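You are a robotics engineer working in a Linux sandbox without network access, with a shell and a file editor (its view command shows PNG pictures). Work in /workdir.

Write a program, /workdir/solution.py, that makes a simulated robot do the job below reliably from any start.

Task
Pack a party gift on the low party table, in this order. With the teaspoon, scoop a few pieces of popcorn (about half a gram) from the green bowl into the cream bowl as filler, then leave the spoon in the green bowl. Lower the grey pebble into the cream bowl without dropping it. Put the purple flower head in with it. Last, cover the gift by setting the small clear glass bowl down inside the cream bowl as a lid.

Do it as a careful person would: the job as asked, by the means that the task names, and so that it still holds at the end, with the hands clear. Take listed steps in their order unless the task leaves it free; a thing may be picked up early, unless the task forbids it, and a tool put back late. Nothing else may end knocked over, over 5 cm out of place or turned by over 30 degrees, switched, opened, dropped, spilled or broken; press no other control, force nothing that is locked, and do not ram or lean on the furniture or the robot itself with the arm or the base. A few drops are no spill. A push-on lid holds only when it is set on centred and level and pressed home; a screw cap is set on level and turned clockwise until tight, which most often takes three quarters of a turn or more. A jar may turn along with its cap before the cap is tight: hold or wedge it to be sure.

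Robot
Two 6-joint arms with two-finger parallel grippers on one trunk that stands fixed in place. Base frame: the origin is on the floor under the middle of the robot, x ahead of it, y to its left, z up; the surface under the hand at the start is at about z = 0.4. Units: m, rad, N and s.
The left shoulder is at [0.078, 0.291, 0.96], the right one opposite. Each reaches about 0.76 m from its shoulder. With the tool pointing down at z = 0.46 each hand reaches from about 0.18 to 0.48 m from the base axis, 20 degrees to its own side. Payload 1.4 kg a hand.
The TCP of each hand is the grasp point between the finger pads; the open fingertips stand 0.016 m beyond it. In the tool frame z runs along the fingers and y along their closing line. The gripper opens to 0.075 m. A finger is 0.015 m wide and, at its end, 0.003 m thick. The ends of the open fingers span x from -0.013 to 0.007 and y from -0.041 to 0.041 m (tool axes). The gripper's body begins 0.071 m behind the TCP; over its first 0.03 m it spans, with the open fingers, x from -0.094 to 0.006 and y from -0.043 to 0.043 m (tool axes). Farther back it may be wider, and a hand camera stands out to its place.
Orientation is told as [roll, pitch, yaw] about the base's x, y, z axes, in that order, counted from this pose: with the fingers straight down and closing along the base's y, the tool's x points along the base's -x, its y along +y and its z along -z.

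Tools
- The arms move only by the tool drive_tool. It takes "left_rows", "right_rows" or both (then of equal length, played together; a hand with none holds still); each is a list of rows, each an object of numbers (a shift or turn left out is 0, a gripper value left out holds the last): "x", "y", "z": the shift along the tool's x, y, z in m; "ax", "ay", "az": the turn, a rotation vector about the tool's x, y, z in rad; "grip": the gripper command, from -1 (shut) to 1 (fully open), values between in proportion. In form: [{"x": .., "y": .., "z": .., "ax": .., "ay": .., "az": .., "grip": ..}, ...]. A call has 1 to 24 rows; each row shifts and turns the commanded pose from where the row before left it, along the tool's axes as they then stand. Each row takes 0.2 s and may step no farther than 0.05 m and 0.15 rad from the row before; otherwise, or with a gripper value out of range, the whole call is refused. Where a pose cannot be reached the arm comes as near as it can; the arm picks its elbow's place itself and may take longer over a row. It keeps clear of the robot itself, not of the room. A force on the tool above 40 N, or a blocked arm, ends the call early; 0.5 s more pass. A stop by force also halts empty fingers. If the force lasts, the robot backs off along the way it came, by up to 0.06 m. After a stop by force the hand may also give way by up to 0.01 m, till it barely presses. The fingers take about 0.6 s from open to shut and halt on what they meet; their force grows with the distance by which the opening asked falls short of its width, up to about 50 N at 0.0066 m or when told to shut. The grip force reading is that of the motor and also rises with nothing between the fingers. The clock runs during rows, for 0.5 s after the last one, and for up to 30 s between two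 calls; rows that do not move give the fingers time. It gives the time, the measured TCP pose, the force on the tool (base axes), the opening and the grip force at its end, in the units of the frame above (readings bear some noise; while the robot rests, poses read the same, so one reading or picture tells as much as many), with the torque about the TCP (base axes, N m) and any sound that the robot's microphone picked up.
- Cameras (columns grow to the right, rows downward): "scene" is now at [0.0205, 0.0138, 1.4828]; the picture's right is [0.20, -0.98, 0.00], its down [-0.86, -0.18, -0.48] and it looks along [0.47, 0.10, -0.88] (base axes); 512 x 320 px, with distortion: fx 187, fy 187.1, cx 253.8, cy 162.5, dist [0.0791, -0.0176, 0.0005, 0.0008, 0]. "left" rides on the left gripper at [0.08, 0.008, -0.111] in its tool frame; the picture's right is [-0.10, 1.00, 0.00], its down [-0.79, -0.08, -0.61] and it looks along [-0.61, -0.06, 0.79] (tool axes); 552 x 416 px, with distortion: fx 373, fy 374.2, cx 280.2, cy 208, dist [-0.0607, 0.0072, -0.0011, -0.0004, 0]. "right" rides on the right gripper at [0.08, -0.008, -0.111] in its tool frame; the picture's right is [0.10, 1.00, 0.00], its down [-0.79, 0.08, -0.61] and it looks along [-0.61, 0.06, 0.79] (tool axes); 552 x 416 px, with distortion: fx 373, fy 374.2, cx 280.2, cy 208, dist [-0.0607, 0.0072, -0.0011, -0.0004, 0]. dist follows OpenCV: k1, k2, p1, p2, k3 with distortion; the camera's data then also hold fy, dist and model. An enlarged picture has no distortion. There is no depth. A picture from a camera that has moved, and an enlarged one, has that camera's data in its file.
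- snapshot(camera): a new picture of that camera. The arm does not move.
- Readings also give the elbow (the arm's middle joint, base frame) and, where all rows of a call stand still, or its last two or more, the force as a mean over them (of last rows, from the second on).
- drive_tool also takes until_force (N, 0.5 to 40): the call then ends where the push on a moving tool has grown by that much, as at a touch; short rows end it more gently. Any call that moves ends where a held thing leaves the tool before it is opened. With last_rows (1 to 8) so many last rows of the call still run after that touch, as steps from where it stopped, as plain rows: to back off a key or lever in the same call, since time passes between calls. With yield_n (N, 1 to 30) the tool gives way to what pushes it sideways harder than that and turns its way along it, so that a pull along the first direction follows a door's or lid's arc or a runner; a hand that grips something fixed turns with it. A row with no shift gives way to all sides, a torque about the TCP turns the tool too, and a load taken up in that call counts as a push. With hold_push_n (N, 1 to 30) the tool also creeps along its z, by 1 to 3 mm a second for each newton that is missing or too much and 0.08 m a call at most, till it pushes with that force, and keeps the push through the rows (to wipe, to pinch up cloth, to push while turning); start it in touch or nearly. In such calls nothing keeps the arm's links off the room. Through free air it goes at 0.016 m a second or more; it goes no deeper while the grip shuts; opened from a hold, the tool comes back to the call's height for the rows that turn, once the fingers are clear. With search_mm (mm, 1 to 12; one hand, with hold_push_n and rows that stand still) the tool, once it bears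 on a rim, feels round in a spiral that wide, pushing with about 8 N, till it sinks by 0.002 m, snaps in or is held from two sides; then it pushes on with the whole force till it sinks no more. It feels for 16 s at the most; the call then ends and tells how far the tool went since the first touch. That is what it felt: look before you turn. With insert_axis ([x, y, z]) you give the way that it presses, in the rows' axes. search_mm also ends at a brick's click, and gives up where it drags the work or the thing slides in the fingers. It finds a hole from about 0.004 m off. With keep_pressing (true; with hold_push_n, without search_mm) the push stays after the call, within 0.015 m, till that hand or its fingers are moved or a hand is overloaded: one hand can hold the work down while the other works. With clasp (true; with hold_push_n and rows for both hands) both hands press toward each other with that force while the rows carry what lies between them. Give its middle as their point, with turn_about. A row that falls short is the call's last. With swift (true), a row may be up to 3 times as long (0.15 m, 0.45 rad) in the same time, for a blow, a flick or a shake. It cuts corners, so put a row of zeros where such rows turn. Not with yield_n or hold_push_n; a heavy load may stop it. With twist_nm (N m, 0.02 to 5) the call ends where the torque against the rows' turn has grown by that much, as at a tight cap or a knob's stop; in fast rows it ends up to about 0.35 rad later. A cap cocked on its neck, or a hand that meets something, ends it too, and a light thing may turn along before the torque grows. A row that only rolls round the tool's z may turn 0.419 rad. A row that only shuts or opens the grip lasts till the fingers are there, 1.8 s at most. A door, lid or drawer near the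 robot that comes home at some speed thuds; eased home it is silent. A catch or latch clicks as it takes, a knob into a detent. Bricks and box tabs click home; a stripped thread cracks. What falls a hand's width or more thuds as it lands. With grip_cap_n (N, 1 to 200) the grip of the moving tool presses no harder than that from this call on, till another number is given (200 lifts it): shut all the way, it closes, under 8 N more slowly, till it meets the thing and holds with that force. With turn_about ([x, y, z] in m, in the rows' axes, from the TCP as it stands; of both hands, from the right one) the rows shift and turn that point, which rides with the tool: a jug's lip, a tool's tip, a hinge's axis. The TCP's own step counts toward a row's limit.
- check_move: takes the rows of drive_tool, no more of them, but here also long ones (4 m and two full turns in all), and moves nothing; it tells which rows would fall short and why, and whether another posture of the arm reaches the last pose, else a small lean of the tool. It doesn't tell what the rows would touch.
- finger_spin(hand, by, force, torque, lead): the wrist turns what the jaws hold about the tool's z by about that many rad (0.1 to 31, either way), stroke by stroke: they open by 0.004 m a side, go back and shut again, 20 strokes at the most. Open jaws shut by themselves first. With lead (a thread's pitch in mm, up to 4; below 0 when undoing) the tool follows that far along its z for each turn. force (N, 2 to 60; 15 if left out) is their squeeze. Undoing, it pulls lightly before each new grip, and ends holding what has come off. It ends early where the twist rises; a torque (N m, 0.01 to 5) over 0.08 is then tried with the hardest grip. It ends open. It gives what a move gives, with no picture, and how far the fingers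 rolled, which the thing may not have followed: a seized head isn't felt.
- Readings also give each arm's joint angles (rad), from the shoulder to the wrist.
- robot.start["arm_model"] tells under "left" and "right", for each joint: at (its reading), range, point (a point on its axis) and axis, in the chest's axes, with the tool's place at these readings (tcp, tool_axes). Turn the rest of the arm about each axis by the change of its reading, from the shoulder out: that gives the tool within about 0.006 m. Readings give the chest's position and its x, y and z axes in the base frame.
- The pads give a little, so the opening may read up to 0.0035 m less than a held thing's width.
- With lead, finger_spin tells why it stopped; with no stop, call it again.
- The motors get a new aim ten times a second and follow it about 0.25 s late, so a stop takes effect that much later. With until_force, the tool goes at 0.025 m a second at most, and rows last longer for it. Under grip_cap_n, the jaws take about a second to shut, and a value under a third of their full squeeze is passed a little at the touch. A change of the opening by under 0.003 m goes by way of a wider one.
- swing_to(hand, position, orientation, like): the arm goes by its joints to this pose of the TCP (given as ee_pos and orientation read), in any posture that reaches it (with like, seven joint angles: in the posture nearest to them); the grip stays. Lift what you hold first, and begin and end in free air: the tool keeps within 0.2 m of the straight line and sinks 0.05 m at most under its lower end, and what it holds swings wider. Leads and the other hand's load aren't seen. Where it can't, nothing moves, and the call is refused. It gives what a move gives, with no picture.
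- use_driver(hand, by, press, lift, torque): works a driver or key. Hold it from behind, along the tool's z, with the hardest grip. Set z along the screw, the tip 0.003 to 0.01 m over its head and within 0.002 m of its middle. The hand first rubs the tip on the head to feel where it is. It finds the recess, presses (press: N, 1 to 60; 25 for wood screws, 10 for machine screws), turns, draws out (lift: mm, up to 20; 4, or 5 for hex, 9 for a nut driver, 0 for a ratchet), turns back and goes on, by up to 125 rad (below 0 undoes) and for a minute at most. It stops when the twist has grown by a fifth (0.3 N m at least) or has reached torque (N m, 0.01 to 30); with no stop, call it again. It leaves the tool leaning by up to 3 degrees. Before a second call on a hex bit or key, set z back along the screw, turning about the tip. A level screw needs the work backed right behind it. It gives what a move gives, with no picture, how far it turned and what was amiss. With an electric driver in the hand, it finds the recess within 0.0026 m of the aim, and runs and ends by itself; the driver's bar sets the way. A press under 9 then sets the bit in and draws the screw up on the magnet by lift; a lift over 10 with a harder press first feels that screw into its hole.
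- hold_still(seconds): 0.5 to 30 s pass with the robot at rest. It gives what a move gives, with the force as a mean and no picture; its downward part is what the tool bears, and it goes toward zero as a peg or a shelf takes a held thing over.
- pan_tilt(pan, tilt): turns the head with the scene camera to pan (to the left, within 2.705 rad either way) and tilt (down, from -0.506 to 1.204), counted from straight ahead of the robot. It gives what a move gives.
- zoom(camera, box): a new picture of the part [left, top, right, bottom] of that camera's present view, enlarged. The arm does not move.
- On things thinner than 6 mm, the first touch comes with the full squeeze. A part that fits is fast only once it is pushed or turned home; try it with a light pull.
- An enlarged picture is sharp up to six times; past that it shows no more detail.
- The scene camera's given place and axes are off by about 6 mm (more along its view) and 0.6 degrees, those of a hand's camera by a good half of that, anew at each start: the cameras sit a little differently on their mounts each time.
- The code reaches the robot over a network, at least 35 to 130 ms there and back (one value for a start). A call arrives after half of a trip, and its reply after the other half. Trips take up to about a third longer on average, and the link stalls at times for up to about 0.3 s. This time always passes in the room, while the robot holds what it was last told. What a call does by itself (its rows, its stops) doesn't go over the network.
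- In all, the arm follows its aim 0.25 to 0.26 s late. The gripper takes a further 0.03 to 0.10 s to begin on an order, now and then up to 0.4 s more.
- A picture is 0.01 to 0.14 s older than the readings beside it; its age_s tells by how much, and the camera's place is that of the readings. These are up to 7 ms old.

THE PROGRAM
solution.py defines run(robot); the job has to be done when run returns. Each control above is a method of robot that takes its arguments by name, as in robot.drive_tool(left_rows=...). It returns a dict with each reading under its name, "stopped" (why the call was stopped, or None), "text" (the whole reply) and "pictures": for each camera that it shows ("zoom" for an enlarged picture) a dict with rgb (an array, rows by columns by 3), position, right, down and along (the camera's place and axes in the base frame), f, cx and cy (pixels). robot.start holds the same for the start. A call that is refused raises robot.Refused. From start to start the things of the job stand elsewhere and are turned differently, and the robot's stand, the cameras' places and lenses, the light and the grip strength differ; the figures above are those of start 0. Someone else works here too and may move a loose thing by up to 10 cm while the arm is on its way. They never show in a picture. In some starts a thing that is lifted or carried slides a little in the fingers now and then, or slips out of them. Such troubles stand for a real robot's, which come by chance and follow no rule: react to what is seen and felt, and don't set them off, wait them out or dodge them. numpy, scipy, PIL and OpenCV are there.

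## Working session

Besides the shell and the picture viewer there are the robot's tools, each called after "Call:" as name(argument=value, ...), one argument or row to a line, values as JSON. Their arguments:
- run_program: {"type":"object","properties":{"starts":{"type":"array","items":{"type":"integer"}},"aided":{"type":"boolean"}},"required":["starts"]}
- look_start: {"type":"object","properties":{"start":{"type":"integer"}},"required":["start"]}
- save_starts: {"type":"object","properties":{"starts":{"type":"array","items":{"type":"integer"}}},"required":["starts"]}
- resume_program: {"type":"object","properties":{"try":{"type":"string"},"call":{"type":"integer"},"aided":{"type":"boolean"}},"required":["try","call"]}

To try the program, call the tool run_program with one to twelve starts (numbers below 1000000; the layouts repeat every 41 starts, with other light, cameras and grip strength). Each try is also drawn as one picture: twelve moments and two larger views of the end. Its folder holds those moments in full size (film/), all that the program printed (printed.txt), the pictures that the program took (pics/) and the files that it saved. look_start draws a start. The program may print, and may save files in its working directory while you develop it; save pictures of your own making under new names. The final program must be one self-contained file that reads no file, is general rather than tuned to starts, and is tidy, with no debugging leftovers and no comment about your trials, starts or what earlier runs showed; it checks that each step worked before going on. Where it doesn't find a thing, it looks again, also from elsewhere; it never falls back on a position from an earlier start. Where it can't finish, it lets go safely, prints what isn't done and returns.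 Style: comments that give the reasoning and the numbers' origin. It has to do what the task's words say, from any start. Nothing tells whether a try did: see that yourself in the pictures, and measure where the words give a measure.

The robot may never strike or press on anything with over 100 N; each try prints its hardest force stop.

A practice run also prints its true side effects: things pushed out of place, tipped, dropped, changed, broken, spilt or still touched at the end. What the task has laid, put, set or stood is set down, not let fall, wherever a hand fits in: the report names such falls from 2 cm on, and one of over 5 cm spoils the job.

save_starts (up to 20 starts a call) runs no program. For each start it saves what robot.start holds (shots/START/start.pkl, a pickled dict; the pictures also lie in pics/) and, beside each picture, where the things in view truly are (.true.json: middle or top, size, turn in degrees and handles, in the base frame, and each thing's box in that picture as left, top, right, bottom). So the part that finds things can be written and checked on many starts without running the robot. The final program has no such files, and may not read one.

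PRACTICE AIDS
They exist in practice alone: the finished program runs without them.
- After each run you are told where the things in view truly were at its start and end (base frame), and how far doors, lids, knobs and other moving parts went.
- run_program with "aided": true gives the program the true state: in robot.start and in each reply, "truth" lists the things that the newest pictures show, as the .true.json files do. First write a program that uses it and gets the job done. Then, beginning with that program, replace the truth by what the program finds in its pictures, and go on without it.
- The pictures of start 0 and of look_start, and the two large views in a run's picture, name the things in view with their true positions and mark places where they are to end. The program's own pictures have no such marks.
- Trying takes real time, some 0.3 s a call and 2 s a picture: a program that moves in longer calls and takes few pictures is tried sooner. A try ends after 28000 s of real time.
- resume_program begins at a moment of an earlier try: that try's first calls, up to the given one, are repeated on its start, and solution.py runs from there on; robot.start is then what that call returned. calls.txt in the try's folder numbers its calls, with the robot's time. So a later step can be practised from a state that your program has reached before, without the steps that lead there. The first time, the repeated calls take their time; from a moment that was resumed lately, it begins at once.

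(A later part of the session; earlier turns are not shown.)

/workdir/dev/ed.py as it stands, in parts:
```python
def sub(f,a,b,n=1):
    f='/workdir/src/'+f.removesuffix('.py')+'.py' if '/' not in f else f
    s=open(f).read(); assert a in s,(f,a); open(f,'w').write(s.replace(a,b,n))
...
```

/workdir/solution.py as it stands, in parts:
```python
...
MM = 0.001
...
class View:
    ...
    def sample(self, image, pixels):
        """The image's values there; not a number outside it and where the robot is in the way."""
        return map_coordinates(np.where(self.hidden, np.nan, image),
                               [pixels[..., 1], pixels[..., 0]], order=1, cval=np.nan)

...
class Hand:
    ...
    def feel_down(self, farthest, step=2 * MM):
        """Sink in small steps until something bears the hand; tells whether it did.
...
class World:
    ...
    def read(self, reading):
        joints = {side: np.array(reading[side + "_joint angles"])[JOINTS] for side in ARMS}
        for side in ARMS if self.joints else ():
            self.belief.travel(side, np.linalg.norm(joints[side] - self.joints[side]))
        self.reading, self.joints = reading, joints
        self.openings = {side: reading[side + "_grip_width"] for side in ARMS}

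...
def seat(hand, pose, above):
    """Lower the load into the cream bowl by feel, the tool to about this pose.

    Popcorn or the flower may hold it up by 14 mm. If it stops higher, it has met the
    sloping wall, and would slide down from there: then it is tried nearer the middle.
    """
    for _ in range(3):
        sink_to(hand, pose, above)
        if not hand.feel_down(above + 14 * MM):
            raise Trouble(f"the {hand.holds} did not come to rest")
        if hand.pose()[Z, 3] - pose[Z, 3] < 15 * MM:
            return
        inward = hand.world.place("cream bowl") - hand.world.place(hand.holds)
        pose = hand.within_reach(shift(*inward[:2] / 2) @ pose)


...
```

```bash
cd /workdir; python3 - <<'EOF'
exec(open('dev/ed.py').read())
sub('80_gift','if not hand.feel_down(above + 14 * MM):','if not hand.feel_down(above + 18 * MM):')
EOF
cat src/[0-9]*.py > solution.py; python3 -m py_compile solution.py; awk 'length>100' solution.py; grep -n -i -E 'say\(|pickle|open\(|truth|trial|debug|start [0-9]|earlier run' solution.py; python3 -m pyflakes solution.py 2>&1 | head; python3 - <<'EOF'
import re,ast
s=open('/workdir/solution.py').read(); t=ast.parse(s)
names=set()
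for n in ast.walk(t):
    if isinstance(n,(ast.FunctionDef,ast.ClassDef)): names.add(n.name)
for n in t.body:
    if isinstance(n,ast.Assign):
        for x in ast.walk(n.targets[0]):
            if isinstance(x,ast.Name): names.add(x.id)
print([n for n in names if len(re.findall(r'\b'+n+r'\b',s))<2])
EOF
cat src/15_shapes.py src/37_popcorn.py; python3 -c "
import random; random.seed(5); L=random.sample(range(40),11); print([40]+[41*(5000+13*i)+l for i,l in enumerate(L)],L)"
```

```text
python3.13: No module named pyflakes
[]


# --------------------------------------------------------------------------- shapes
# Measured in close-up pictures. A thing's frame has its origin under its middle,
# on what it stands on; x runs along it.

# Outer radius against height, from the foot to the rim. The walls are 3-4 mm thick.
BOWL_WALL = MM * np.array([(28, 1), (46.4, 10), (54.6, 20), (59, 30), (64.6, 40), (69.2, 50),
                           (72.2, 57), (70, 59.5)])
BOWL_LIP = MM * np.array([(72.2, 57), (71.6, 58.7), (70, 59.5)])
GLASS_WALL = MM * np.array([(28, 0), (43, 9), (53, 21), (59, 32), (62, 39)])
BOWL_FLOOR, BOWL_RIM = 4.5 * MM, 61 * MM
GLASS_FLOOR, GLASS_RIM = 4.5 * MM, 40 * MM

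# Stations along the spoon from its tip to the handle's end: x, half width, height.
SPOON_LINE = MM * np.array([
    (70, 0.5, 7.5), (68, 4.5, 7.6), (64, 8.3, 7.9), (57, 11.8, 8.4), (47, 13.9, 9),
    (37, 12.8, 9.8), (30, 9, 10.8), (26, 4.8, 11.6), (23, 2.4, 12.2), (17, 2.1, 13),
    (0, 2.6, 10.8), (-20, 3.3, 6.5), (-43, 4.1, 2.6), (-58, 4.2, 1.3), (-66, 4, 1.8),
    (-70, 1.5, 2.3)])
SPOON_CUP = np.array([47, 0, 2]) * MM  # the deepest place of its bowl
PEBBLE_SIZE = np.array([63, 41, 23]) * MM
# The dots painted on the pebble: the yellow one, then the large teal ones anticlockwise.
DAISY = MM * np.array([(0, 0, 21.8), (-2.5, -8.5, 20.9), (7.1, -5.6, 20.3), (6.5, 5.6, 20.8),
                       (-2.7, 8.3, 21.2)])
FLOWER_SIZE = np.array([48, 48, 12]) * MM
PETAL_TIPS = np.array([23.5, 7]) * MM  # their mean radius and height
PIECE_SIZE = np.full(3, 14 * MM)  # of popcorn


def ellipsoid(size):
    levels = np.linspace(-80, 80, 9) * DEG
    return np.concatenate([ring(np.cos(a), 1 + np.sin(a), 32) for a in levels]) * size / 2


def box(xs, ys, zs):
    return np.transpose(grid(xs, ys, zs)) * MM


def hand_parts(side, opening):
    """Corners of the hand's convex parts in the tool frame: two fingers, rack, motor, camera.

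    The sizes are the stated ones, widened to what the pictures show of the fingers' roots.
    """
    tip, root = box([-7, 6], [0, 3], [16]), box([-94, 7], [0, 30], [-66])
    finger = np.stack([tip, root], 1).reshape(8, 3) + [0, opening / 2, 0]
    sideways = 8 if side == "left" else -8
    return [finger, finger * [1, -1, 1],
            box([-94, 7], [-45, 45], [-66, -90]),
            box([-78, -10], [-32, 32], [-90, -200]),
            box([73, 104], [sideways - 13, sideways + 13], [-106, -138])]


FINGERTIP = np.array([4.7, 2.1, 15]) * MM  # what the camera sees as a tip, from the finger's face


def skin(corners, spacing):
    """Points over the surface of a six-sided part, given its corners in grid order."""
    corners = corners.reshape(2, 2, 2, 3)
    counts = [int(np.linalg.norm(np.diff(corners, axis=k), axis=-1).max() / spacing) + 2
              for k in range(3)]
    shares = np.transpose(grid(*[np.linspace(0, 1, count) for count in counts]))
    shares = shares[np.any(shares % 1 == 0, axis=1)]
    u, v, w = (np.c_[1 - share, share] for share in shares.T)
    return np.einsum("ni,nj,nk,ijkc->nc", u, v, w, corners)


def hand_skin(side, opening):
    """Points all over the hand, closest on the fingers and the camera, which come near things."""
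    spacings = MM * np.array([7, 7, 12, 20, 7])
    return np.concatenate([skin(*part) for part in zip(hand_parts(side, opening), spacings)])


def spoon_skin():
    """Points along the spoon's edges and its underside, which lies 1-9 mm below them."""
    xs = np.arange(-70, 71, 3) * MM
    widths, heights = (np.interp(xs, SPOON_LINE[::-1, X], SPOON_LINE[::-1, k]) for k in (Y, Z))
    keel = heights - MM * np.interp(xs / MM, [23, 35, 47, 60, 70], [2, 8, 9, 6, 1])
    return np.r_[np.c_[xs, widths, heights], np.c_[xs, -widths, heights], np.c_[xs, 0 * xs, keel]]


SKINS = {"spoon": spoon_skin(), "pebble": ellipsoid(PEBBLE_SIZE),
         "flower": np.concatenate([ring(r * PETAL_TIPS[0], 0, 16) for r in (0.3, 0.7, 1)]),
         "glass bowl": np.concatenate([ring(*level) for level in GLASS_WALL])}


class Vessel:
    """Distances to a round bowl, looked up in a table of its cross-section (1 mm cells)."""

    def __init__(self, wall, floor):
        outer = np.r_[[[0, 0]], wall]
        self.inner = np.c_[wall[:, 0] - 4 * MM, np.maximum(wall[:, 1] + 1 * MM, floor)]
        solid = np.zeros((200, 200), np.uint8)
        cv2.fillPoly(solid, [np.int32(np.r_[outer, self.inner[::-1], [[0, floor]]] / MM + 0.5)], 1)
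        self.table = MM * (cv2.distanceTransform(1 - solid, cv2.DIST_L2, 5)
                           - cv2.distanceTransform(solid, cv2.DIST_L2, 5))

    def distance(self, points, foot):
        cells = [np.clip(length / MM + 0.5, 0, 199).astype(int)
                 for length in (points[..., Z] - foot[Z], apart(points, foot))]
        return self.table[cells[0], cells[1]]

    def inside(self, radius):
        """The height of the inner surface at that distance from the middle."""
        return np.interp(radius, *self.inner[:-1].T)


VESSELS = {"green bowl": Vessel(BOWL_WALL, BOWL_FLOOR), "cream bowl": Vessel(BOWL_WALL, BOWL_FLOOR),
           "glass bowl": Vessel(GLASS_WALL, GLASS_FLOOR)}


def discs(view, likeness, middle, reach):
    """The centres of the pieces of popcorn within reach of middle, given on middle's level.

    Discs of a piece's size are laid on the map one by one. A piece is lighter or yellower
    than what is around it, by 0.09 or more. That tells it from a tint that the pieces cast
    on the glaze (0.06 at most), and shows where the discs belong in a cluster.
    """
    scale = view.focal / np.linalg.norm(middle - place_of(view.pose()))
    radius = scale * PIECE_SIZE[X] / 2
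    likeness = np.float32(likeness * ~view.hidden)
    core = cv2.getStructuringElement(cv2.MORPH_ELLIPSE, (2 * round(0.8 * radius) + 1,) * 2)
    relief = np.subtract(*[cv2.GaussianBlur(view.light - view.blue, (0, 0), k * radius)
                           for k in (0.4, 1)])
    within = np.zeros(likeness.shape, np.uint8)
    cv2.circle(within, np.int32(view.pixels(middle[None])[0]), int(reach * scale), 1, -1)
    pixels = []
    while True:
        cover = cv2.filter2D(likeness, -1, core / core.sum()) * within * (relief > 0.073)
        if cover.max() < 0.65:  # a piece in a cluster may be hidden by a third
            return view.on_level(np.reshape(pixels, (-1, 2)), middle[Z])
        pixels.append(cv2.minMaxLoc(np.where(cover < 0.65, -1, cover + relief))[3])
        cv2.circle(likeness, pixels[-1], round(0.9 * radius), 0, -1)


def pieces_in_bowl(view, bowl):
    """The pieces are yellow or off-white; even the white are 0.1 less blue than the cream glaze."""
    glaze = np.concatenate([ring(r * MM, r * MM / 2) for r in range(10, 60, 10)]) + bowl
    usual = np.nanpercentile(view.sample(view.blue, view.pixels(glaze)), 80)
    # The head looks in from behind, so pieces high on the wall seem to lie 5 mm farther ahead.
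    return discs(view, ramp(usual - view.blue, 0.03, 0.07), bowl + [5 * MM, 0, 15 * MM], 44 * MM)


def popcorn_in_green(view):
    """How much each pixel looks like popcorn and not like the green glaze, which is 0.55 blue."""
    return ramp(view.blue, 0.3, 0.2)


def pieces_on_spoon(view, cup):
    """The pieces are lighter than the paper behind, and than their mirror images in the cup.

    The white ones are 0.12 blue, and up to 0.25 where the picture's red is at its limit.
    The steel's gleam is bluer still, or brighter than they get in the blue channel (0.6).
    What passes of it has under 0.1 more light than blue, and a piece has 0.15 or more.
    """
    red = view.rgb[..., 0]
    bluest = np.where(red > 0.93 * red.max(), 0.28, 0.205)
    white = (ramp(view.light, 0.02, 0.1) * ramp(view.blue - bluest, 0.02, -0.02)
             * ramp(view.light - view.green + view.blue / 2, 0.66, 0.62))
    yellow = (ramp(view.light, -0.18, 0.02) * ramp(view.blue, 0.07, 0.02)
              * ramp(view.green, 0.025, 0.045))
    pieces = discs(view, np.maximum(white, yellow), cup + [0, 0, 10 * MM], 32 * MM)
    warmth = cv2.GaussianBlur(view.light - view.blue, (0, 0), 2)
    return pieces[view.sample(warmth, view.pixels(pieces)) > 0.13]
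[40, 205039, 205549, 206088, 206632, 207133, 207694, 208213, 208734, 209274, 209829, 210341] [39, 16, 22, 33, 1, 29, 15, 3, 10, 32, 11]
```

Call:
run_program(
  starts=[40,205039,205549,206088,206632,207133,207694,208213,208734,209274,209829,210341],
)

```text
start 40: the program ran to its end; ended at 400 s after 272 calls; force stops 0; side effects: none; picture: runs/039_start40/film.png
truly, at the start (base frame, m): teaspoon middle [0.47, -0.362, 0.407], turned -150.0 degrees; snack bowl middle [0.435, -0.155, 0.431], turned -20.0 degrees; snack bowl middle [0.403, 0.026, 0.431], turned -91.0 degrees; painted pebble middle [0.492, 0.189, 0.416], turned 180.0 degrees; fresh flower head middle [0.523, 0.314, 0.406], turned -64.0 degrees; glass rinse bowl middle [0.49, 0.19, 0.42], turned 180.0 degrees; fine paint brush middle [0.392, 0.227, 0.403], turned 0.0 degrees; fine paint brush middle [0.385, 0.225, 0.403], turned 0.0 degrees; fine paint brush middle [0.378, 0.223, 0.403], turned 0.0 degrees; fine paint brush middle [0.371, 0.221, 0.403], turned -1.0 degrees; fine paint brush middle [0.363, 0.219, 0.403], turned -1.0 degrees; fine paint brush middle [0.356, 0.227, 0.403], turned -1.0 degrees; fine paint brush middle [0.349, 0.225, 0.403], turned -1.0 degrees; glass goblet middle [0.688, 0.049, 0.49], turned 100.0 degrees; flameless candle middle [0.723, -0.116, 0.473], turned -30.0 degrees; large clay pot middle [0.767, 0.193, 0.476], turned 33.0 degrees
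truly, at the end (base frame, m): teaspoon middle [0.422, -0.192, 0.445], turned 71.0 degrees; snack bowl middle [0.435, -0.155, 0.431], turned -20.0 degrees; snack bowl middle [0.401, 0.026, 0.431], turned -91.0 degrees; painted pebble middle [0.389, 0.024, 0.415], turned 104.0 degrees; fresh flower head middle [0.415, 0.041, 0.42], turned 157.0 degrees; glass rinse bowl middle [0.408, 0.02, 0.455], turned 153.0 degrees; fine paint brush middle [0.356, 0.227, 0.403], turned -1.0 degrees; fine paint brush middle [0.349, 0.225, 0.403], turned -1.0 degrees; fine paint brush middle [0.392, 0.227, 0.403], turned 0.0 degrees; fine paint brush middle [0.385, 0.225, 0.403], turned 0.0 degrees; fine paint brush middle [0.378, 0.223, 0.403], turned 0.0 degrees; fine paint brush middle [0.371, 0.221, 0.403], turned -1.0 degrees; fine paint brush middle [0.363, 0.219, 0.403], turned -1.0 degrees
truly, parts that move: candle switch slides from 0 (shut) to 9 (open) mm: 9 at the start, 9 to 9 on the way, 9 at the end; flip lid turns from 0 (shut) to 150 (open) degrees: -0 at the start, -0 to -0 on the way, -0 at the end; flip lid turns from 0 (shut) to 150 (open) degrees: -0 at the start, -0 to -0 on the way, -0 at the end; flip lid turns from 0 (shut) to 150 (open) degrees: -0 at the start, -0 to -0 on the way, -0 at the end; flip lid turns from 0 (shut) to 150 (open) degrees: -0 at the start, -0 to -0 on the way, -0 at the end; flip lid turns from 0 (shut) to 150 (open) degrees: -0 at the start, -0 to -0 on the way, -0 at the end
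The gift is packed.

start 205039: the program ran to its end; ended at 474 s after 330 calls; force stops 0; side effects: fresh flower head was let fall 2 cm into its place; picture: runs/039_start205039/film.png
truly, at the start (base frame, m): teaspoon middle [0.472, -0.319, 0.407], turned -174.0 degrees; snack bowl middle [0.439, -0.143, 0.431], turned 83.0 degrees; snack bowl middle [0.45, 0.03, 0.431], turned -180.0 degrees; painted pebble middle [0.491, 0.19, 0.416], turned 180.0 degrees; fresh flower head middle [0.507, 0.303, 0.406], turned -165.0 degrees; glass rinse bowl middle [0.49, 0.19, 0.42], turned 180.0 degrees; fine paint brush middle [0.392, 0.228, 0.403], turned 0.0 degrees; fine paint brush middle [0.385, 0.226, 0.403], turned 0.0 degrees; fine paint brush middle [0.378, 0.224, 0.403], turned 0.0 degrees; fine paint brush middle [0.371, 0.222, 0.403], turned -1.0 degrees; fine paint brush middle [0.363, 0.22, 0.403], turned -1.0 degrees; fine paint brush middle [0.356, 0.228, 0.403], turned -1.0 degrees; fine paint brush middle [0.349, 0.226, 0.403], turned -1.0 degrees; flameless candle middle [0.723, -0.116, 0.473], turned -30.0 degrees; glass goblet middle [0.688, 0.049, 0.49], turned 100.0 degrees; candle switch middle [0.709, -0.141, 0.424], slid to 0.009 (shut 0.0, open 0.009)
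truly, at the end (base frame, m): teaspoon middle [0.432, -0.177, 0.444], turned 83.0 degrees; snack bowl middle [0.439, -0.143, 0.431], turned 83.0 degrees; snack bowl middle [0.452, 0.029, 0.431], turned 180.0 degrees; painted pebble middle [0.449, 0.037, 0.415], turned -155.0 degrees; fresh flower head middle [0.46, -0.006, 0.422], turned 35.0 degrees; glass rinse bowl middle [0.455, 0.034, 0.447], turned 164.0 degrees; fine paint brush middle [0.356, 0.228, 0.403], turned -1.0 degrees; fine paint brush middle [0.349, 0.226, 0.403], turned -1.0 degrees; fine paint brush middle [0.392, 0.228, 0.403], turned 0.0 degrees; fine paint brush middle [0.385, 0.226, 0.403], turned 0.0 degrees; fine paint brush middle [0.378, 0.224, 0.403], turned 0.0 degrees; fine paint brush middle [0.371, 0.222, 0.403], turned -1.0 degrees; fine paint brush middle [0.363, 0.22, 0.403], turned -1.0 degrees
truly, parts that move: candle switch slides from 0 (shut) to 9 (open) mm: 9 at the start, 9 to 9 on the way, 9 at the end; flip lid turns from 0 (shut) to 150 (open) degrees: -0 at the start, -0 to -0 on the way, -0 at the end; flip lid turns from 0 (shut) to 150 (open) degrees: -0 at the start, -0 to -0 on the way, -0 at the end; flip lid turns from 0 (shut) to 150 (open) degrees: -0 at the start, -0 to -0 on the way, -0 at the end; flip lid turns from 0 (shut) to 150 (open) degrees: -0 at the start, -0 to -0 on the way, -0 at the end; flip lid turns from 0 (shut) to 150 (open) degrees: -0 at the start, -0 to -0 on the way, -0 at the end
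The gift is packed.

start 205549: the program ran to its end; ended at 487 s after 305 calls; force stops 0; side effects: none; picture: runs/039_start205549/film.png
truly, at the start (base frame, m): teaspoon middle [0.551, -0.347, 0.407], turned 148.0 degrees; snack bowl middle [0.446, -0.188, 0.431], turned 176.0 degrees; snack bowl middle [0.467, -0.018, 0.431], turned -1.0 degrees; painted pebble middle [0.491, 0.139, 0.416], turned 180.0 degrees; fresh flower head middle [0.532, 0.245, 0.406], turned -178.0 degrees; glass rinse bowl middle [0.49, 0.14, 0.42], turned 180.0 degrees; fine paint brush middle [0.363, 0.169, 0.403], turned -1.0 degrees; fine paint brush middle [0.371, 0.171, 0.403], turned -1.0 degrees; fine paint brush middle [0.378, 0.173, 0.403], turned 0.0 degrees; fine paint brush middle [0.385, 0.175, 0.403], turned 0.0 degrees; fine paint brush middle [0.392, 0.177, 0.403], turned 0.0 degrees; fine paint brush middle [0.356, 0.177, 0.403], turned -1.0 degrees; fine paint brush middle [0.349, 0.175, 0.403], turned -1.0 degrees; flameless candle middle [0.723, -0.166, 0.473], turned -30.0 degrees; glass goblet middle [0.688, -0.001, 0.49], turned 100.0 degrees; candle switch middle [0.709, -0.192, 0.424], slid to 0.009 (shut 0.0, open 0.009)
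truly, at the end (base frame, m): teaspoon middle [0.448, -0.219, 0.443], turned 95.0 degrees; snack bowl middle [0.446, -0.188, 0.431], turned 176.0 degrees; snack bowl middle [0.464, -0.017, 0.431], turned 1.0 degrees; painted pebble middle [0.467, -0.032, 0.416], turned 101.0 degrees; fresh flower head middle [0.454, 0.004, 0.423], turned 93.0 degrees; glass rinse bowl middle [0.468, -0.02, 0.454], turned 159.0 degrees; fine paint brush middle [0.356, 0.177, 0.403], turned -1.0 degrees; fine paint brush middle [0.349, 0.175, 0.403], turned -1.0 degrees; fine paint brush middle [0.392, 0.177, 0.403], turned 0.0 degrees; fine paint brush middle [0.385, 0.175, 0.403], turned 0.0 degrees; fine paint brush middle [0.378, 0.173, 0.403], turned 0.0 degrees; fine paint brush middle [0.371, 0.171, 0.403], turned -1.0 degrees; fine paint brush middle [0.363, 0.169, 0.403], turned -1.0 degrees
truly, parts that move: candle switch slides from 0 (shut) to 9 (open) mm: 9 at the start, 9 to 9 on the way, 9 at the end; flip lid turns from 0 (shut) to 150 (open) degrees: -0 at the start, -0 to -0 on the way, -0 at the end; flip lid turns from 0 (shut) to 150 (open) degrees: -0 at the start, -0 to -0 on the way, -0 at the end; flip lid turns from 0 (shut) to 150 (open) degrees: -0 at the start, -0 to -0 on the way, -0 at the end; flip lid turns from 0 (shut) to 150 (open) degrees: -0 at the start, -0 to -0 on the way, -0 at the end; flip lid turns from 0 (shut) to 150 (open) degrees: -0 at the start, -0 to -0 on the way, -0 at the end
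The gift is packed.

start 206088: the program ran to its end; ended at 289 s after 199 calls; force stops 0; side effects: none; picture: runs/039_start206088/film.png
truly, at the start (base frame, m): teaspoon middle [0.364, -0.273, 0.407], turned -31.0 degrees; snack bowl middle [0.44, -0.13, 0.431], turned 180.0 degrees; snack bowl middle [0.461, 0.032, 0.431], turned -87.0 degrees; painted pebble middle [0.492, 0.189, 0.416], turned 180.0 degrees; fresh flower head middle [0.564, 0.31, 0.406], turned 110.0 degrees; glass rinse bowl middle [0.49, 0.19, 0.42], turned 180.0 degrees; fine paint brush middle [0.392, 0.227, 0.403], turned 0.0 degrees; fine paint brush middle [0.385, 0.225, 0.403], turned 0.0 degrees; fine paint brush middle [0.378, 0.223, 0.403], turned 0.0 degrees; fine paint brush middle [0.371, 0.221, 0.403], turned -1.0 degrees; fine paint brush middle [0.363, 0.219, 0.403], turned -1.0 degrees; fine paint brush middle [0.356, 0.227, 0.403], turned -1.0 degrees; fine paint brush middle [0.349, 0.225, 0.403], turned -1.0 degrees; glass goblet middle [0.688, 0.049, 0.49], turned 100.0 degrees; large clay pot middle [0.767, 0.193, 0.476], turned 33.0 degrees; flameless candle middle [0.723, -0.116, 0.473], turned -30.0 degrees
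truly, at the end (base frame, m): teaspoon middle [0.437, -0.159, 0.443], turned 99.0 degrees; snack bowl middle [0.44, -0.13, 0.431], turned 180.0 degrees; snack bowl middle [0.461, 0.032, 0.431], turned -87.0 degrees; painted pebble middle [0.464, 0.033, 0.415], turned 145.0 degrees; fresh flower head middle [0.435, 0.022, 0.429], turned 135.0 degrees; glass rinse bowl middle [0.468, 0.031, 0.456], turned 162.0 degrees; fine paint brush middle [0.356, 0.227, 0.403], turned -1.0 degrees; fine paint brush middle [0.349, 0.225, 0.403], turned -1.0 degrees; fine paint brush middle [0.392, 0.227, 0.403], turned 0.0 degrees; fine paint brush middle [0.385, 0.225, 0.403], turned 0.0 degrees; fine paint brush middle [0.378, 0.223, 0.403], turned 0.0 degrees; fine paint brush middle [0.371, 0.221, 0.403], turned -1.0 degrees; fine paint brush middle [0.363, 0.219, 0.403], turned -1.0 degrees
truly, parts that move: flip lid turns from 0 (shut) to 150 (open) degrees: -0 at the start, -0 to -0 on the way, -0 at the end; candle switch slides from 0 (shut) to 9 (open) mm: 9 at the start, 9 to 9 on the way, 9 at the end; flip lid turns from 0 (shut) to 150 (open) degrees: -0 at the start, -0 to -0 on the way, -0 at the end; flip lid turns from 0 (shut) to 150 (open) degrees: -0 at the start, -0 to -0 on the way, -0 at the end; flip lid turns from 0 (shut) to 150 (open) degrees: -0 at the start, -0 to -0 on the way, -0 at the end; flip lid turns from 0 (shut) to 150 (open) degrees: -0 at the start, -0 to -0 on the way, -0 at the end
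The gift is packed.

start 206632: the program ran to its end; ended at 463 s after 303 calls; force stops 0; side effects: none; picture: runs/039_start206632/film.png
truly, at the start (base frame, m): teaspoon middle [0.53, -0.353, 0.407], turned 21.0 degrees; snack bowl middle [0.503, -0.154, 0.431], turned -108.0 degrees; snack bowl middle [0.5, 0.03, 0.431], turned 180.0 degrees; painted pebble middle [0.542, 0.189, 0.416], turned 180.0 degrees; fresh flower head middle [0.515, 0.295, 0.406], turned -96.0 degrees; glass rinse bowl middle [0.54, 0.19, 0.42], turned 180.0 degrees; fine paint brush middle [0.413, 0.219, 0.403], turned -1.0 degrees; fine paint brush middle [0.421, 0.221, 0.403], turned -1.0 degrees; fine paint brush middle [0.399, 0.225, 0.403], turned -1.0 degrees; fine paint brush middle [0.406, 0.227, 0.403], turned -1.0 degrees; fine paint brush middle [0.428, 0.223, 0.403], turned 0.0 degrees; fine paint brush middle [0.435, 0.225, 0.403], turned 0.0 degrees; fine paint brush middle [0.442, 0.227, 0.403], turned 0.0 degrees
truly, at the end (base frame, m): teaspoon middle [0.521, -0.181, 0.443], turned 128.0 degrees; snack bowl middle [0.503, -0.154, 0.431], turned -108.0 degrees; snack bowl middle [0.502, 0.034, 0.431], turned -179.0 degrees; painted pebble middle [0.514, 0.044, 0.415], turned 169.0 degrees; fresh flower head middle [0.502, 0.006, 0.425], turned -114.0 degrees; glass rinse bowl middle [0.509, 0.03, 0.449], turned 160.0 degrees; fine paint brush middle [0.406, 0.227, 0.403], turned -1.0 degrees; fine paint brush middle [0.399, 0.225, 0.403], turned -1.0 degrees; fine paint brush middle [0.413, 0.219, 0.403], turned -1.0 degrees; fine paint brush middle [0.421, 0.221, 0.403], turned -1.0 degrees; fine paint brush middle [0.428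, 0.223, 0.403], turned 0.0 degrees; fine paint brush middle [0.435, 0.225, 0.403], turned 0.0 degrees; fine paint brush middle [0.442, 0.227, 0.403], turned 0.0 degrees
truly, parts that move: candle switch slides from 0 (shut) to 9 (open) mm: 9 at the start, 9 to 9 on the way, 9 at the end; flip lid turns from 0 (shut) to 150 (open) degrees: -0 at the start, -0 to -0 on the way, -0 at the end; flip lid turns from 0 (shut) to 150 (open) degrees: -0 at the start, -0 to -0 on the way, -0 at the end; flip lid turns from 0 (shut) to 150 (open) degrees: -0 at the start, -0 to -0 on the way, -0 at the end; flip lid turns from 0 (shut) to 150 (open) degrees: -0 at the start, -0 to -0 on the way, -0 at the end
The gift is packed.

start 207133: the program ran to its end; ended at 425 s after 284 calls; force stops 0; side effects: none; picture: runs/039_start207133/film.png
truly, at the start (base frame, m): teaspoon middle [0.399, -0.395, 0.407], turned -110.0 degrees; snack bowl middle [0.418, -0.198, 0.431], turned -73.0 degrees; snack bowl middle [0.379, -0.019, 0.431], turned 94.0 degrees; painted pebble middle [0.491, 0.14, 0.416], turned 180.0 degrees; fresh flower head middle [0.613, 0.217, 0.406], turned -63.0 degrees; glass rinse bowl middle [0.49, 0.14, 0.42], turned 180.0 degrees; fine paint brush middle [0.392, 0.178, 0.403], turned 0.0 degrees; fine paint brush middle [0.385, 0.176, 0.403], turned 0.0 degrees; fine paint brush middle [0.378, 0.174, 0.403], turned 0.0 degrees; fine paint brush middle [0.371, 0.172, 0.403], turned -1.0 degrees; fine paint brush middle [0.363, 0.17, 0.403], turned -1.0 degrees; fine paint brush middle [0.356, 0.178, 0.403], turned -1.0 degrees; fine paint brush middle [0.349, 0.176, 0.403], turned -1.0 degrees; glass goblet middle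 [0.688, -0.001, 0.49], turned 100.0 degrees
truly, at the end (base frame, m): teaspoon middle [0.405, -0.229, 0.444], turned 64.0 degrees; snack bowl middle [0.418, -0.198, 0.431], turned -73.0 degrees; snack bowl middle [0.377, -0.019, 0.431], turned 93.0 degrees; painted pebble middle [0.368, -0.024, 0.415], turned 110.0 degrees; fresh flower head middle [0.407, -0.013, 0.422], turned 169.0 degrees; glass rinse bowl middle [0.376, -0.023, 0.448], turned 104.0 degrees; fine paint brush middle [0.356, 0.178, 0.403], turned -1.0 degrees; fine paint brush middle [0.349, 0.176, 0.403], turned -1.0 degrees; fine paint brush middle [0.392, 0.178, 0.403], turned 0.0 degrees; fine paint brush middle [0.385, 0.176, 0.403], turned 0.0 degrees; fine paint brush middle [0.378, 0.174, 0.403], turned 0.0 degrees; fine paint brush middle [0.371, 0.172, 0.403], turned -1.0 degrees; fine paint brush middle [0.363, 0.17, 0.403], turned -1.0 degrees
truly, parts that move: candle switch slides from 0 (shut) to 9 (open) mm: 9 at the start, 9 to 9 on the way, 9 at the end; flip lid turns from 0 (shut) to 150 (open) degrees: -0 at the start, -0 to -0 on the way, -0 at the end; flip lid turns from 0 (shut) to 150 (open) degrees: -0 at the start, -0 to -0 on the way, -0 at the end; flip lid turns from 0 (shut) to 150 (open) degrees: -0 at the start, -0 to -0 on the way, -0 at the end; flip lid turns from 0 (shut) to 150 (open) degrees: -0 at the start, -0 to -0 on the way, -0 at the end; flip lid turns from 0 (shut) to 150 (open) degrees: -0 at the start, -0 to -0 on the way, -0 at the end
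The gift is packed.

start 207694: the program ran to its end; ended at 405 s after 314 calls; force stops 0; side effects: none; picture: runs/039_start207694/film.png
truly, at the start (base frame, m): teaspoon middle [0.54, -0.282, 0.407], turned 92.0 degrees; snack bowl middle [0.388, -0.154, 0.431], turned -106.0 degrees; snack bowl middle [0.387, 0.034, 0.431], turned -82.0 degrees; painted pebble middle [0.442, 0.189, 0.416], turned 180.0 degrees; fresh flower head middle [0.552, 0.223, 0.406], turned -82.0 degrees; glass rinse bowl middle [0.44, 0.19, 0.42], turned 180.0 degrees; fine paint brush middle [0.342, 0.227, 0.403], turned 0.0 degrees; fine paint brush middle [0.335, 0.225, 0.403], turned 0.0 degrees; fine paint brush middle [0.328, 0.223, 0.403], turned 0.0 degrees; fine paint brush middle [0.321, 0.221, 0.403], turned -1.0 degrees; fine paint brush middle [0.313, 0.219, 0.403], turned -1.0 degrees; fine paint brush middle [0.306, 0.227, 0.403], turned -1.0 degrees; fine paint brush middle [0.299, 0.225, 0.403], turned -1.0 degrees; glass goblet middle [0.638, 0.049, 0.49], turned 100.0 degrees
truly, at the end (base frame, m): teaspoon middle [0.376, -0.188, 0.444], turned 76.0 degrees; snack bowl middle [0.388, -0.154, 0.431], turned -106.0 degrees; snack bowl middle [0.388, 0.031, 0.431], turned -79.0 degrees; painted pebble middle [0.38, 0.047, 0.415], turned -173.0 degrees; fresh flower head middle [0.398, 0.01, 0.421], turned -179.0 degrees; glass rinse bowl middle [0.393, 0.029, 0.447], turned 133.0 degrees; fine paint brush middle [0.342, 0.227, 0.403], turned 0.0 degrees; fine paint brush middle [0.335, 0.225, 0.403], turned 0.0 degrees; fine paint brush middle [0.306, 0.227, 0.403], turned -1.0 degrees; fine paint brush middle [0.328, 0.223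, 0.403], turned 0.0 degrees; fine paint brush middle [0.299, 0.225, 0.403], turned -1.0 degrees; fine paint brush middle [0.321, 0.221, 0.403], turned -1.0 degrees; fine paint brush middle [0.313, 0.219, 0.403], turned -1.0 degrees
truly, parts that move: candle switch slides from 0 (shut) to 9 (open) mm: 9 at the start, 9 to 9 on the way, 9 at the end; flip lid turns from 0 (shut) to 150 (open) degrees: -0 at the start, -0 to -0 on the way, -0 at the end; flip lid turns from 0 (shut) to 150 (open) degrees: -0 at the start, -0 to -0 on the way, -0 at the end; flip lid turns from 0 (shut) to 150 (open) degrees: -0 at the start, -0 to -0 on the way, -0 at the end; flip lid turns from 0 (shut) to 150 (open) degrees: -0 at the start, -0 to -0 on the way, -0 at the end; flip lid turns from 0 (shut) to 150 (open) degrees: -0 at the start, -0 to -0 on the way, -0 at the end; flip lid turns from 0 (shut) to 150 (open) degrees: -0 at the start, -0 to -0 on the way, -0 at the end
The gift is packed.

start 208213: the program ran to its end; ended at 824 s after 577 calls; force stops 0; side effects: none; picture: runs/039_start208213/film.png
truly, at the start (base frame, m): teaspoon middle [0.613, -0.235, 0.407], turned 174.0 degrees; snack bowl middle [0.453, -0.099, 0.431], turned -112.0 degrees; snack bowl middle [0.5, 0.08, 0.431], turned -180.0 degrees; painted pebble middle [0.541, 0.24, 0.416], turned 180.0 degrees; fresh flower head middle [0.544, 0.368, 0.406], turned -147.0 degrees; glass rinse bowl middle [0.54, 0.24, 0.42], turned 180.0 degrees; fine paint brush middle [0.399, 0.276, 0.403], turned -1.0 degrees; fine paint brush middle [0.413, 0.27, 0.403], turned -1.0 degrees; fine paint brush middle [0.406, 0.278, 0.403], turned -1.0 degrees; fine paint brush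 middle [0.421, 0.272, 0.403], turned -1.0 degrees; fine paint brush middle [0.428, 0.274, 0.403], turned 0.0 degrees; fine paint brush middle [0.435, 0.276, 0.403], turned 0.0 degrees; fine paint brush middle [0.442, 0.278, 0.403], turned 0.0 degrees
truly, at the end (base frame, m): teaspoon middle [0.472, -0.129, 0.444], turned 128.0 degrees; snack bowl middle [0.453, -0.099, 0.431], turned -112.0 degrees; snack bowl middle [0.5, 0.08, 0.431], turned -180.0 degrees; painted pebble middle [0.51, 0.088, 0.415], turned 153.0 degrees; fresh flower head middle [0.492, 0.051, 0.421], turned 145.0 degrees; glass rinse bowl middle [0.506, 0.08, 0.447], turned 164.0 degrees; fine paint brush middle [0.399, 0.276, 0.403], turned -1.0 degrees; fine paint brush middle [0.406, 0.278, 0.403], turned -1.0 degrees; fine paint brush middle [0.413, 0.27, 0.403], turned -1.0 degrees; fine paint brush middle [0.421, 0.272, 0.403], turned -1.0 degrees; fine paint brush middle [0.428, 0.274, 0.403], turned 0.0 degrees; fine paint brush middle [0.435, 0.276, 0.403], turned 0.0 degrees; fine paint brush middle [0.442, 0.278, 0.403], turned 0.0 degrees
truly, parts that move: candle switch slides from 0 (shut) to 9 (open) mm: 9 at the start, 9 to 9 on the way, 9 at the end; flip lid turns from 0 (shut) to 150 (open) degrees: -0 at the start, -0 to -0 on the way, -0 at the end; flip lid turns from 0 (shut) to 150 (open) degrees: -0 at the start, -0 to -0 on the way, -0 at the end; flip lid turns from 0 (shut) to 150 (open) degrees: -0 at the start, -0 to -0 on the way, -0 at the end; flip lid turns from 0 (shut) to 150 (open) degrees: -0 at the start, -0 to -0 on the way, -0 at the end; flip lid turns from 0 (shut) to 150 (open) degrees: -0 at the start, -0 to -0 on the way, -0 at the end; flip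 lid turns from 0 (shut) to 150 (open) degrees: -0 at the start, -0 to -0 on the way, -0 at the end
scoop_popcorn: the spoon does not bring enough popcorn
scoop_popcorn: the spoon is not where it was
scoop_popcorn: the spoon is not where it was
scoop_popcorn: the spoon is not where it was
The gift is packed.

start 208734: the program ran to its end; ended at 904 s after 582 calls; force stops 0; side effects: none; picture: runs/039_start208734/film.png
truly, at the start (base frame, m): teaspoon middle [0.52, -0.312, 0.407], turned 179.0 degrees; snack bowl middle [0.415, -0.146, 0.431], turned -5.0 degrees; snack bowl middle [0.45, 0.03, 0.431], turned 180.0 degrees; painted pebble middle [0.492, 0.189, 0.416], turned 180.0 degrees; fresh flower head middle [0.556, 0.299, 0.406], turned 169.0 degrees; glass rinse bowl middle [0.49, 0.19, 0.42], turned 180.0 degrees; fine paint brush middle [0.392, 0.227, 0.403], turned 0.0 degrees; fine paint brush middle [0.385, 0.225, 0.403], turned 0.0 degrees; fine paint brush middle [0.378, 0.223, 0.403], turned 0.0 degrees; fine paint brush middle [0.371, 0.221, 0.403], turned -1.0 degrees; fine paint brush middle [0.363, 0.219, 0.403], turned -1.0 degrees; fine paint brush middle [0.356, 0.227, 0.403], turned -1.0 degrees; fine paint brush middle [0.349, 0.225, 0.403], turned -1.0 degrees; glass goblet middle [0.688, 0.049, 0.49], turned 100.0 degrees
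truly, at the end (base frame, m): teaspoon middle [0.414, -0.178, 0.443], turned 96.0 degrees; snack bowl middle [0.415, -0.146, 0.431], turned -5.0 degrees; snack bowl middle [0.451, 0.023, 0.431], turned -173.0 degrees; painted pebble middle [0.445, 0.025, 0.415], turned 132.0 degrees; fresh flower head middle [0.477, 0.05, 0.424], turned -173.0 degrees; glass rinse bowl middle [0.453, 0.019, 0.447], turned 126.0 degrees; fine paint brush middle [0.356, 0.227, 0.403], turned -1.0 degrees; fine paint brush middle [0.349, 0.225, 0.403], turned -1.0 degrees; fine paint brush middle [0.392, 0.227, 0.403], turned 0.0 degrees; fine paint brush middle [0.385, 0.225, 0.403], turned 0.0 degrees; fine paint brush middle [0.378, 0.223, 0.403], turned 0.0 degrees; fine paint brush middle [0.371, 0.221, 0.403], turned -1.0 degrees; fine paint brush middle [0.363, 0.219, 0.403], turned -1.0 degrees
truly, parts that move: candle switch slides from 0 (shut) to 9 (open) mm: 9 at the start, 9 to 9 on the way, 9 at the end; flip lid turns from 0 (shut) to 150 (open) degrees: -0 at the start, -0 to -0 on the way, -0 at the end; flip lid turns from 0 (shut) to 150 (open) degrees: -0 at the start, -0 to -0 on the way, -0 at the end; flip lid turns from 0 (shut) to 150 (open) degrees: -0 at the start, -0 to -0 on the way, -0 at the end; flip lid turns from 0 (shut) to 150 (open) degrees: -0 at the start, -0 to -0 on the way, -0 at the end; flip lid turns from 0 (shut) to 150 (open) degrees: -0 at the start, -0 to -0 on the way, -0 at the end
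scoop_popcorn: the spoon does not bring enough popcorn
put_flower: the flower is not where it was
The gift is packed.

start 209274: the program ran to its end; ended at 501 s after 333 calls; force stops 0; side effects: none; picture: runs/039_start209274/film.png
truly, at the start (base frame, m): teaspoon middle [0.527, -0.289, 0.407], turned 57.0 degrees; snack bowl middle [0.432, -0.133, 0.431], turned -178.0 degrees; snack bowl middle [0.45, 0.03, 0.431], turned 180.0 degrees; painted pebble middle [0.492, 0.189, 0.416], turned 180.0 degrees; fresh flower head middle [0.607, 0.22, 0.406], turned 82.0 degrees; glass rinse bowl middle [0.49, 0.19, 0.42], turned 180.0 degrees; fine paint brush middle [0.363, 0.219, 0.403], turned -1.0 degrees; fine paint brush middle [0.371, 0.221, 0.403], turned -1.0 degrees; fine paint brush middle [0.349, 0.225, 0.403], turned -1.0 degrees; fine paint brush middle [0.356, 0.227, 0.403], turned -1.0 degrees; fine paint brush middle [0.378, 0.223, 0.403], turned 0.0 degrees; fine paint brush middle [0.385, 0.225, 0.403], turned 0.0 degrees; fine paint brush middle [0.392, 0.227, 0.403], turned 0.0 degrees; flameless candle middle [0.723, -0.116, 0.473], turned -30.0 degrees; glass goblet middle [0.688, 0.049, 0.49], turned 100.0 degrees; candle switch middle [0.709, -0.142, 0.424], slid to 0.009 (shut 0.0, open 0.009)
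truly, at the end (base frame, m): teaspoon middle [0.42, -0.163, 0.443], turned 75.0 degrees; snack bowl middle [0.432, -0.133, 0.431], turned -178.0 degrees; snack bowl middle [0.45, 0.03, 0.431], turned 180.0 degrees; painted pebble middle [0.448, 0.038, 0.415], turned -170.0 degrees; fresh flower head middle [0.456, -0.004, 0.422], turned -41.0 degrees; glass rinse bowl middle [0.455, 0.027, 0.448], turned 143.0 degrees; fine paint brush middle [0.356, 0.227, 0.403], turned -1.0 degrees; fine paint brush middle [0.349, 0.225, 0.403], turned -1.0 degrees; fine paint brush middle [0.392, 0.227, 0.403], turned 0.0 degrees; fine paint brush middle [0.385, 0.225, 0.403], turned 0.0 degrees; fine paint brush middle [0.378, 0.223, 0.403], turned 0.0 degrees; fine paint brush middle [0.371, 0.221, 0.403], turned -1.0 degrees; fine paint brush middle [0.363, 0.219, 0.403], turned -1.0 degrees
truly, parts that move: candle switch slides from 0 (shut) to 9 (open) mm: 9 at the start, 9 to 9 on the way, 9 at the end; flip lid turns from 0 (shut) to 150 (open) degrees: -0 at the start, -0 to -0 on the way, -0 at the end; flip lid turns from 0 (shut) to 150 (open) degrees: -0 at the start, -0 to -0 on the way, -0 at the end; flip lid turns from 0 (shut) to 150 (open) degrees: -0 at the start, -0 to -0 on the way, -0 at the end; flip lid turns from 0 (shut) to 150 (open) degrees: -0 at the start, -0 to -0 on the way, -0 at the end
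set_lid: the fingers missed the glass bowl
The gift is packed.

start 209829: the program ran to its end; ended at 593 s after 377 calls; force stops 0; side effects: none; picture: runs/039_start209829/film.png
truly, at the start (base frame, m): teaspoon middle [0.404, -0.356, 0.407], turned 37.0 degrees; snack bowl middle [0.448, -0.149, 0.431], turned -61.0 degrees; snack bowl middle [0.429, 0.039, 0.431], turned 1.0 degrees; painted pebble middle [0.492, 0.189, 0.416], turned 180.0 degrees; fresh flower head middle [0.611, 0.255, 0.406], turned -74.0 degrees; glass rinse bowl middle [0.49, 0.19, 0.42], turned 180.0 degrees; fine paint brush middle [0.363, 0.219, 0.403], turned -1.0 degrees; fine paint brush middle [0.349, 0.225, 0.403], turned -1.0 degrees; fine paint brush middle [0.356, 0.227, 0.403], turned -1.0 degrees; fine paint brush middle [0.371, 0.221, 0.403], turned -1.0 degrees; fine paint brush middle [0.378, 0.223, 0.403], turned 0.0 degrees; fine paint brush middle [0.385, 0.225, 0.403], turned 0.0 degrees; fine paint brush middle [0.392, 0.227, 0.403], turned 0.0 degrees; flameless candle middle [0.723, -0.116, 0.473], turned -30.0 degrees; flip lid middle [0.81, -0.158, 0.548], turned to -0.0 degrees (shut 0.0, open 150.0); candle switch middle [0.709, -0.142, 0.424], slid to 0.009 (shut 0.0, open 0.009)
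truly, at the end (base frame, m): teaspoon middle [0.446, -0.183, 0.444], turned 91.0 degrees; snack bowl middle [0.448, -0.149, 0.431], turned -61.0 degrees; snack bowl middle [0.428, 0.039, 0.431], turned 1.0 degrees; painted pebble middle [0.42, 0.045, 0.415], turned -159.0 degrees; fresh flower head middle [0.445, 0.013, 0.425], turned -133.0 degrees; glass rinse bowl middle [0.436, 0.036, 0.449], turned 159.0 degrees; fine paint brush middle [0.356, 0.227, 0.403], turned -1.0 degrees; fine paint brush middle [0.349, 0.225, 0.403], turned -1.0 degrees; fine paint brush middle [0.392, 0.227, 0.403], turned 0.0 degrees; fine paint brush middle [0.385, 0.225, 0.403], turned 0.0 degrees; fine paint brush middle [0.378, 0.223, 0.403], turned 0.0 degrees; fine paint brush middle [0.371, 0.221, 0.403], turned -1.0 degrees; fine paint brush middle [0.363, 0.219, 0.403], turned -1.0 degrees
truly, parts that move: flip lid turns from 0 (shut) to 150 (open) degrees: -0 at the start, -0 to -0 on the way, -0 at the end; candle switch slides from 0 (shut) to 9 (open) mm: 9 at the start, 9 to 9 on the way, 9 at the end; flip lid turns from 0 (shut) to 150 (open) degrees: -0 at the start, -0 to -0 on the way, -0 at the end; flip lid turns from 0 (shut) to 150 (open) degrees: -0 at the start, -0 to -0 on the way, -0 at the end; flip lid turns from 0 (shut) to 150 (open) degrees: -0 at the start, -0 to -0 on the way, -0 at the end; flip lid turns from 0 (shut) to 150 (open) degrees: -0 at the start, -0 to -0 on the way, -0 at the end
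The gift is packed.

start 210341: the program ran to its end; ended at 503 s after 328 calls; force stops 0; side effects: none; picture: runs/039_start210341/film.png
truly, at the start (base frame, m): teaspoon middle [0.545, -0.272, 0.407], turned -78.0 degrees; snack bowl middle [0.426, -0.154, 0.431], turned 83.0 degrees; snack bowl middle [0.421, 0.03, 0.431], turned -95.0 degrees; painted pebble middle [0.492, 0.189, 0.416], turned 180.0 degrees; fresh flower head middle [0.482, 0.327, 0.406], turned 53.0 degrees; glass rinse bowl middle [0.49, 0.19, 0.42], turned 180.0 degrees; fine paint brush middle [0.392, 0.227, 0.403], turned 0.0 degrees; fine paint brush middle [0.385, 0.225, 0.403], turned 0.0 degrees; fine paint brush middle [0.378, 0.223, 0.403], turned 0.0 degrees; fine paint brush middle [0.371, 0.221, 0.403], turned -1.0 degrees; fine paint brush middle [0.363, 0.219, 0.403], turned -1.0 degrees; fine paint brush middle [0.356, 0.227, 0.403], turned -1.0 degrees; fine paint brush middle [0.349, 0.225, 0.403], turned -1.0 degrees; glass goblet middle [0.688, 0.049, 0.49], turned 100.0 degrees; large clay pot middle [0.767, 0.193, 0.476], turned 33.0 degrees
truly, at the end (base frame, m): teaspoon middle [0.415, -0.18, 0.442], turned 71.0 degrees; snack bowl middle [0.426, -0.154, 0.431], turned 83.0 degrees; snack bowl middle [0.421, 0.029, 0.431], turned -95.0 degrees; painted pebble middle [0.414, 0.033, 0.415], turned 79.0 degrees; fresh flower head middle [0.452, 0.03, 0.427], turned 61.0 degrees; glass rinse bowl middle [0.428, 0.023, 0.449], turned 150.0 degrees; fine paint brush middle [0.356, 0.227, 0.403], turned -1.0 degrees; fine paint brush middle [0.349, 0.225, 0.403], turned -1.0 degrees; fine paint brush middle [0.392, 0.227, 0.403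], turned 0.0 degrees; fine paint brush middle [0.385, 0.225, 0.403], turned 0.0 degrees; fine paint brush middle [0.378, 0.223, 0.403], turned 0.0 degrees; fine paint brush middle [0.371, 0.221, 0.403], turned -1.0 degrees; fine paint brush middle [0.363, 0.219, 0.403], turned -1.0 degrees
truly, parts that move: candle switch slides from 0 (shut) to 9 (open) mm: 9 at the start, 9 to 9 on the way, 9 at the end; flip lid turns from 0 (shut) to 150 (open) degrees: -0 at the start, -0 to -0 on the way, -0 at the end; flip lid turns from 0 (shut) to 150 (open) degrees: -0 at the start, -0 to -0 on the way, -0 at the end; flip lid turns from 0 (shut) to 150 (open) degrees: -0 at the start, -0 to -0 on the way, -0 at the end; flip lid turns from 0 (shut) to 150 (open) degrees: -0 at the start, -0 to -0 on the way, -0 at the end; flip lid turns from 0 (shut) to 150 (open) degrees: -0 at the start, -0 to -0 on the way, -0 at the end; flip lid turns from 0 (shut) to 150 (open) degrees: -0 at the start, -0 to -0 on the way, -0 at the end
The gift is packed.
```

```bash
cd /workdir; ls runs/039_start40 runs/039_start40/film; ls runs/039_start40/pics | head -100 | tr '\n' ' '; cat runs/039_start40/pics/$(ls runs/039_start40/pics | grep json | tail -1); tail -5 runs/039_start40/calls.txt | cut -c1-200
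```

```text
runs/039_start40:
calls.txt
film
film.png
pics
printed.txt
solution.py

runs/039_start40/film:
00_0s.png
01_17s.png
02_37s.png
03_64s.png
04_90s.png
05_107s.png
06_137s.png
07_169s.png
08_219s.png
09_272s.png
10_321s.png
11_400s.png
000_left.json 000_left.png 000_right.json 000_right.png 000_scene.json 000_scene.png 005_scene.json 005_scene.png 006_zoom.json 006_zoom.png 009_zoom.json 009_zoom.png 010_zoom.json 010_zoom.png 011_zoom.json 011_zoom.png 016_left.json 016_left.png 020_left.json 020_left.png 023_left.json 023_left.png 029_right.json 029_right.png 033_right.json 033_right.png 036_right.json 036_right.png 041_right.json 041_right.png 046_right.json 046_right.png 077_right.json 077_right.png 082_right.json 082_right.png 099_right.json 099_right.png 115_right.json 115_right.png 118_zoom.json 118_zoom.png 119_zoom.json 119_zoom.png 122_right.json 122_right.png 124_right.json 124_right.png 137_zoom.json 137_zoom.png 141_right.json 141_right.png 148_zoom.json 148_zoom.png 149_zoom.json 149_zoom.png 152_right.json 152_right.png 155_right.json 155_right.png 164_zoom.json 164_zoom.png 168_right.json 168_right.png 175_zoom.json 175_zoom.png 178_right.json 178_right.png 180_right.json 180_right.png 189_zoom.json 189_zoom.png 192_zoom.json 192_zoom.png 195_left.json 195_left.png 199_left.json 199_left.png 220_left.json 220_left.png 239_left.json 239_left.png 242_zoom.json 242_zoom.png 243_zoom.json 243_zoom.png 246_left.json 246_left.png 250_left.json 250_left.png 268_left.json 268_left.png 280_zoom.json 280_zoom.png 284_left.json 284_left.png 288_left.json 288_left.png 295_left.json 295_left.png {"position": [0.0159, 0.0, 1.4777], "right": [-0.0008, -1.0, 0.0], "down": [-0.913, 0.0008, -0.4079], "along": [0.4079, -0.0004, -0.913], "f": 1188.2, "cx": 277.9, "cy":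 70.7, "age_s": 0.044}268 391.9 s drive_tool
269 397.3 s drive_tool
270 398.7 s drive_tool
271 398.8 s zoom
272 399.8 s drive_tool
```

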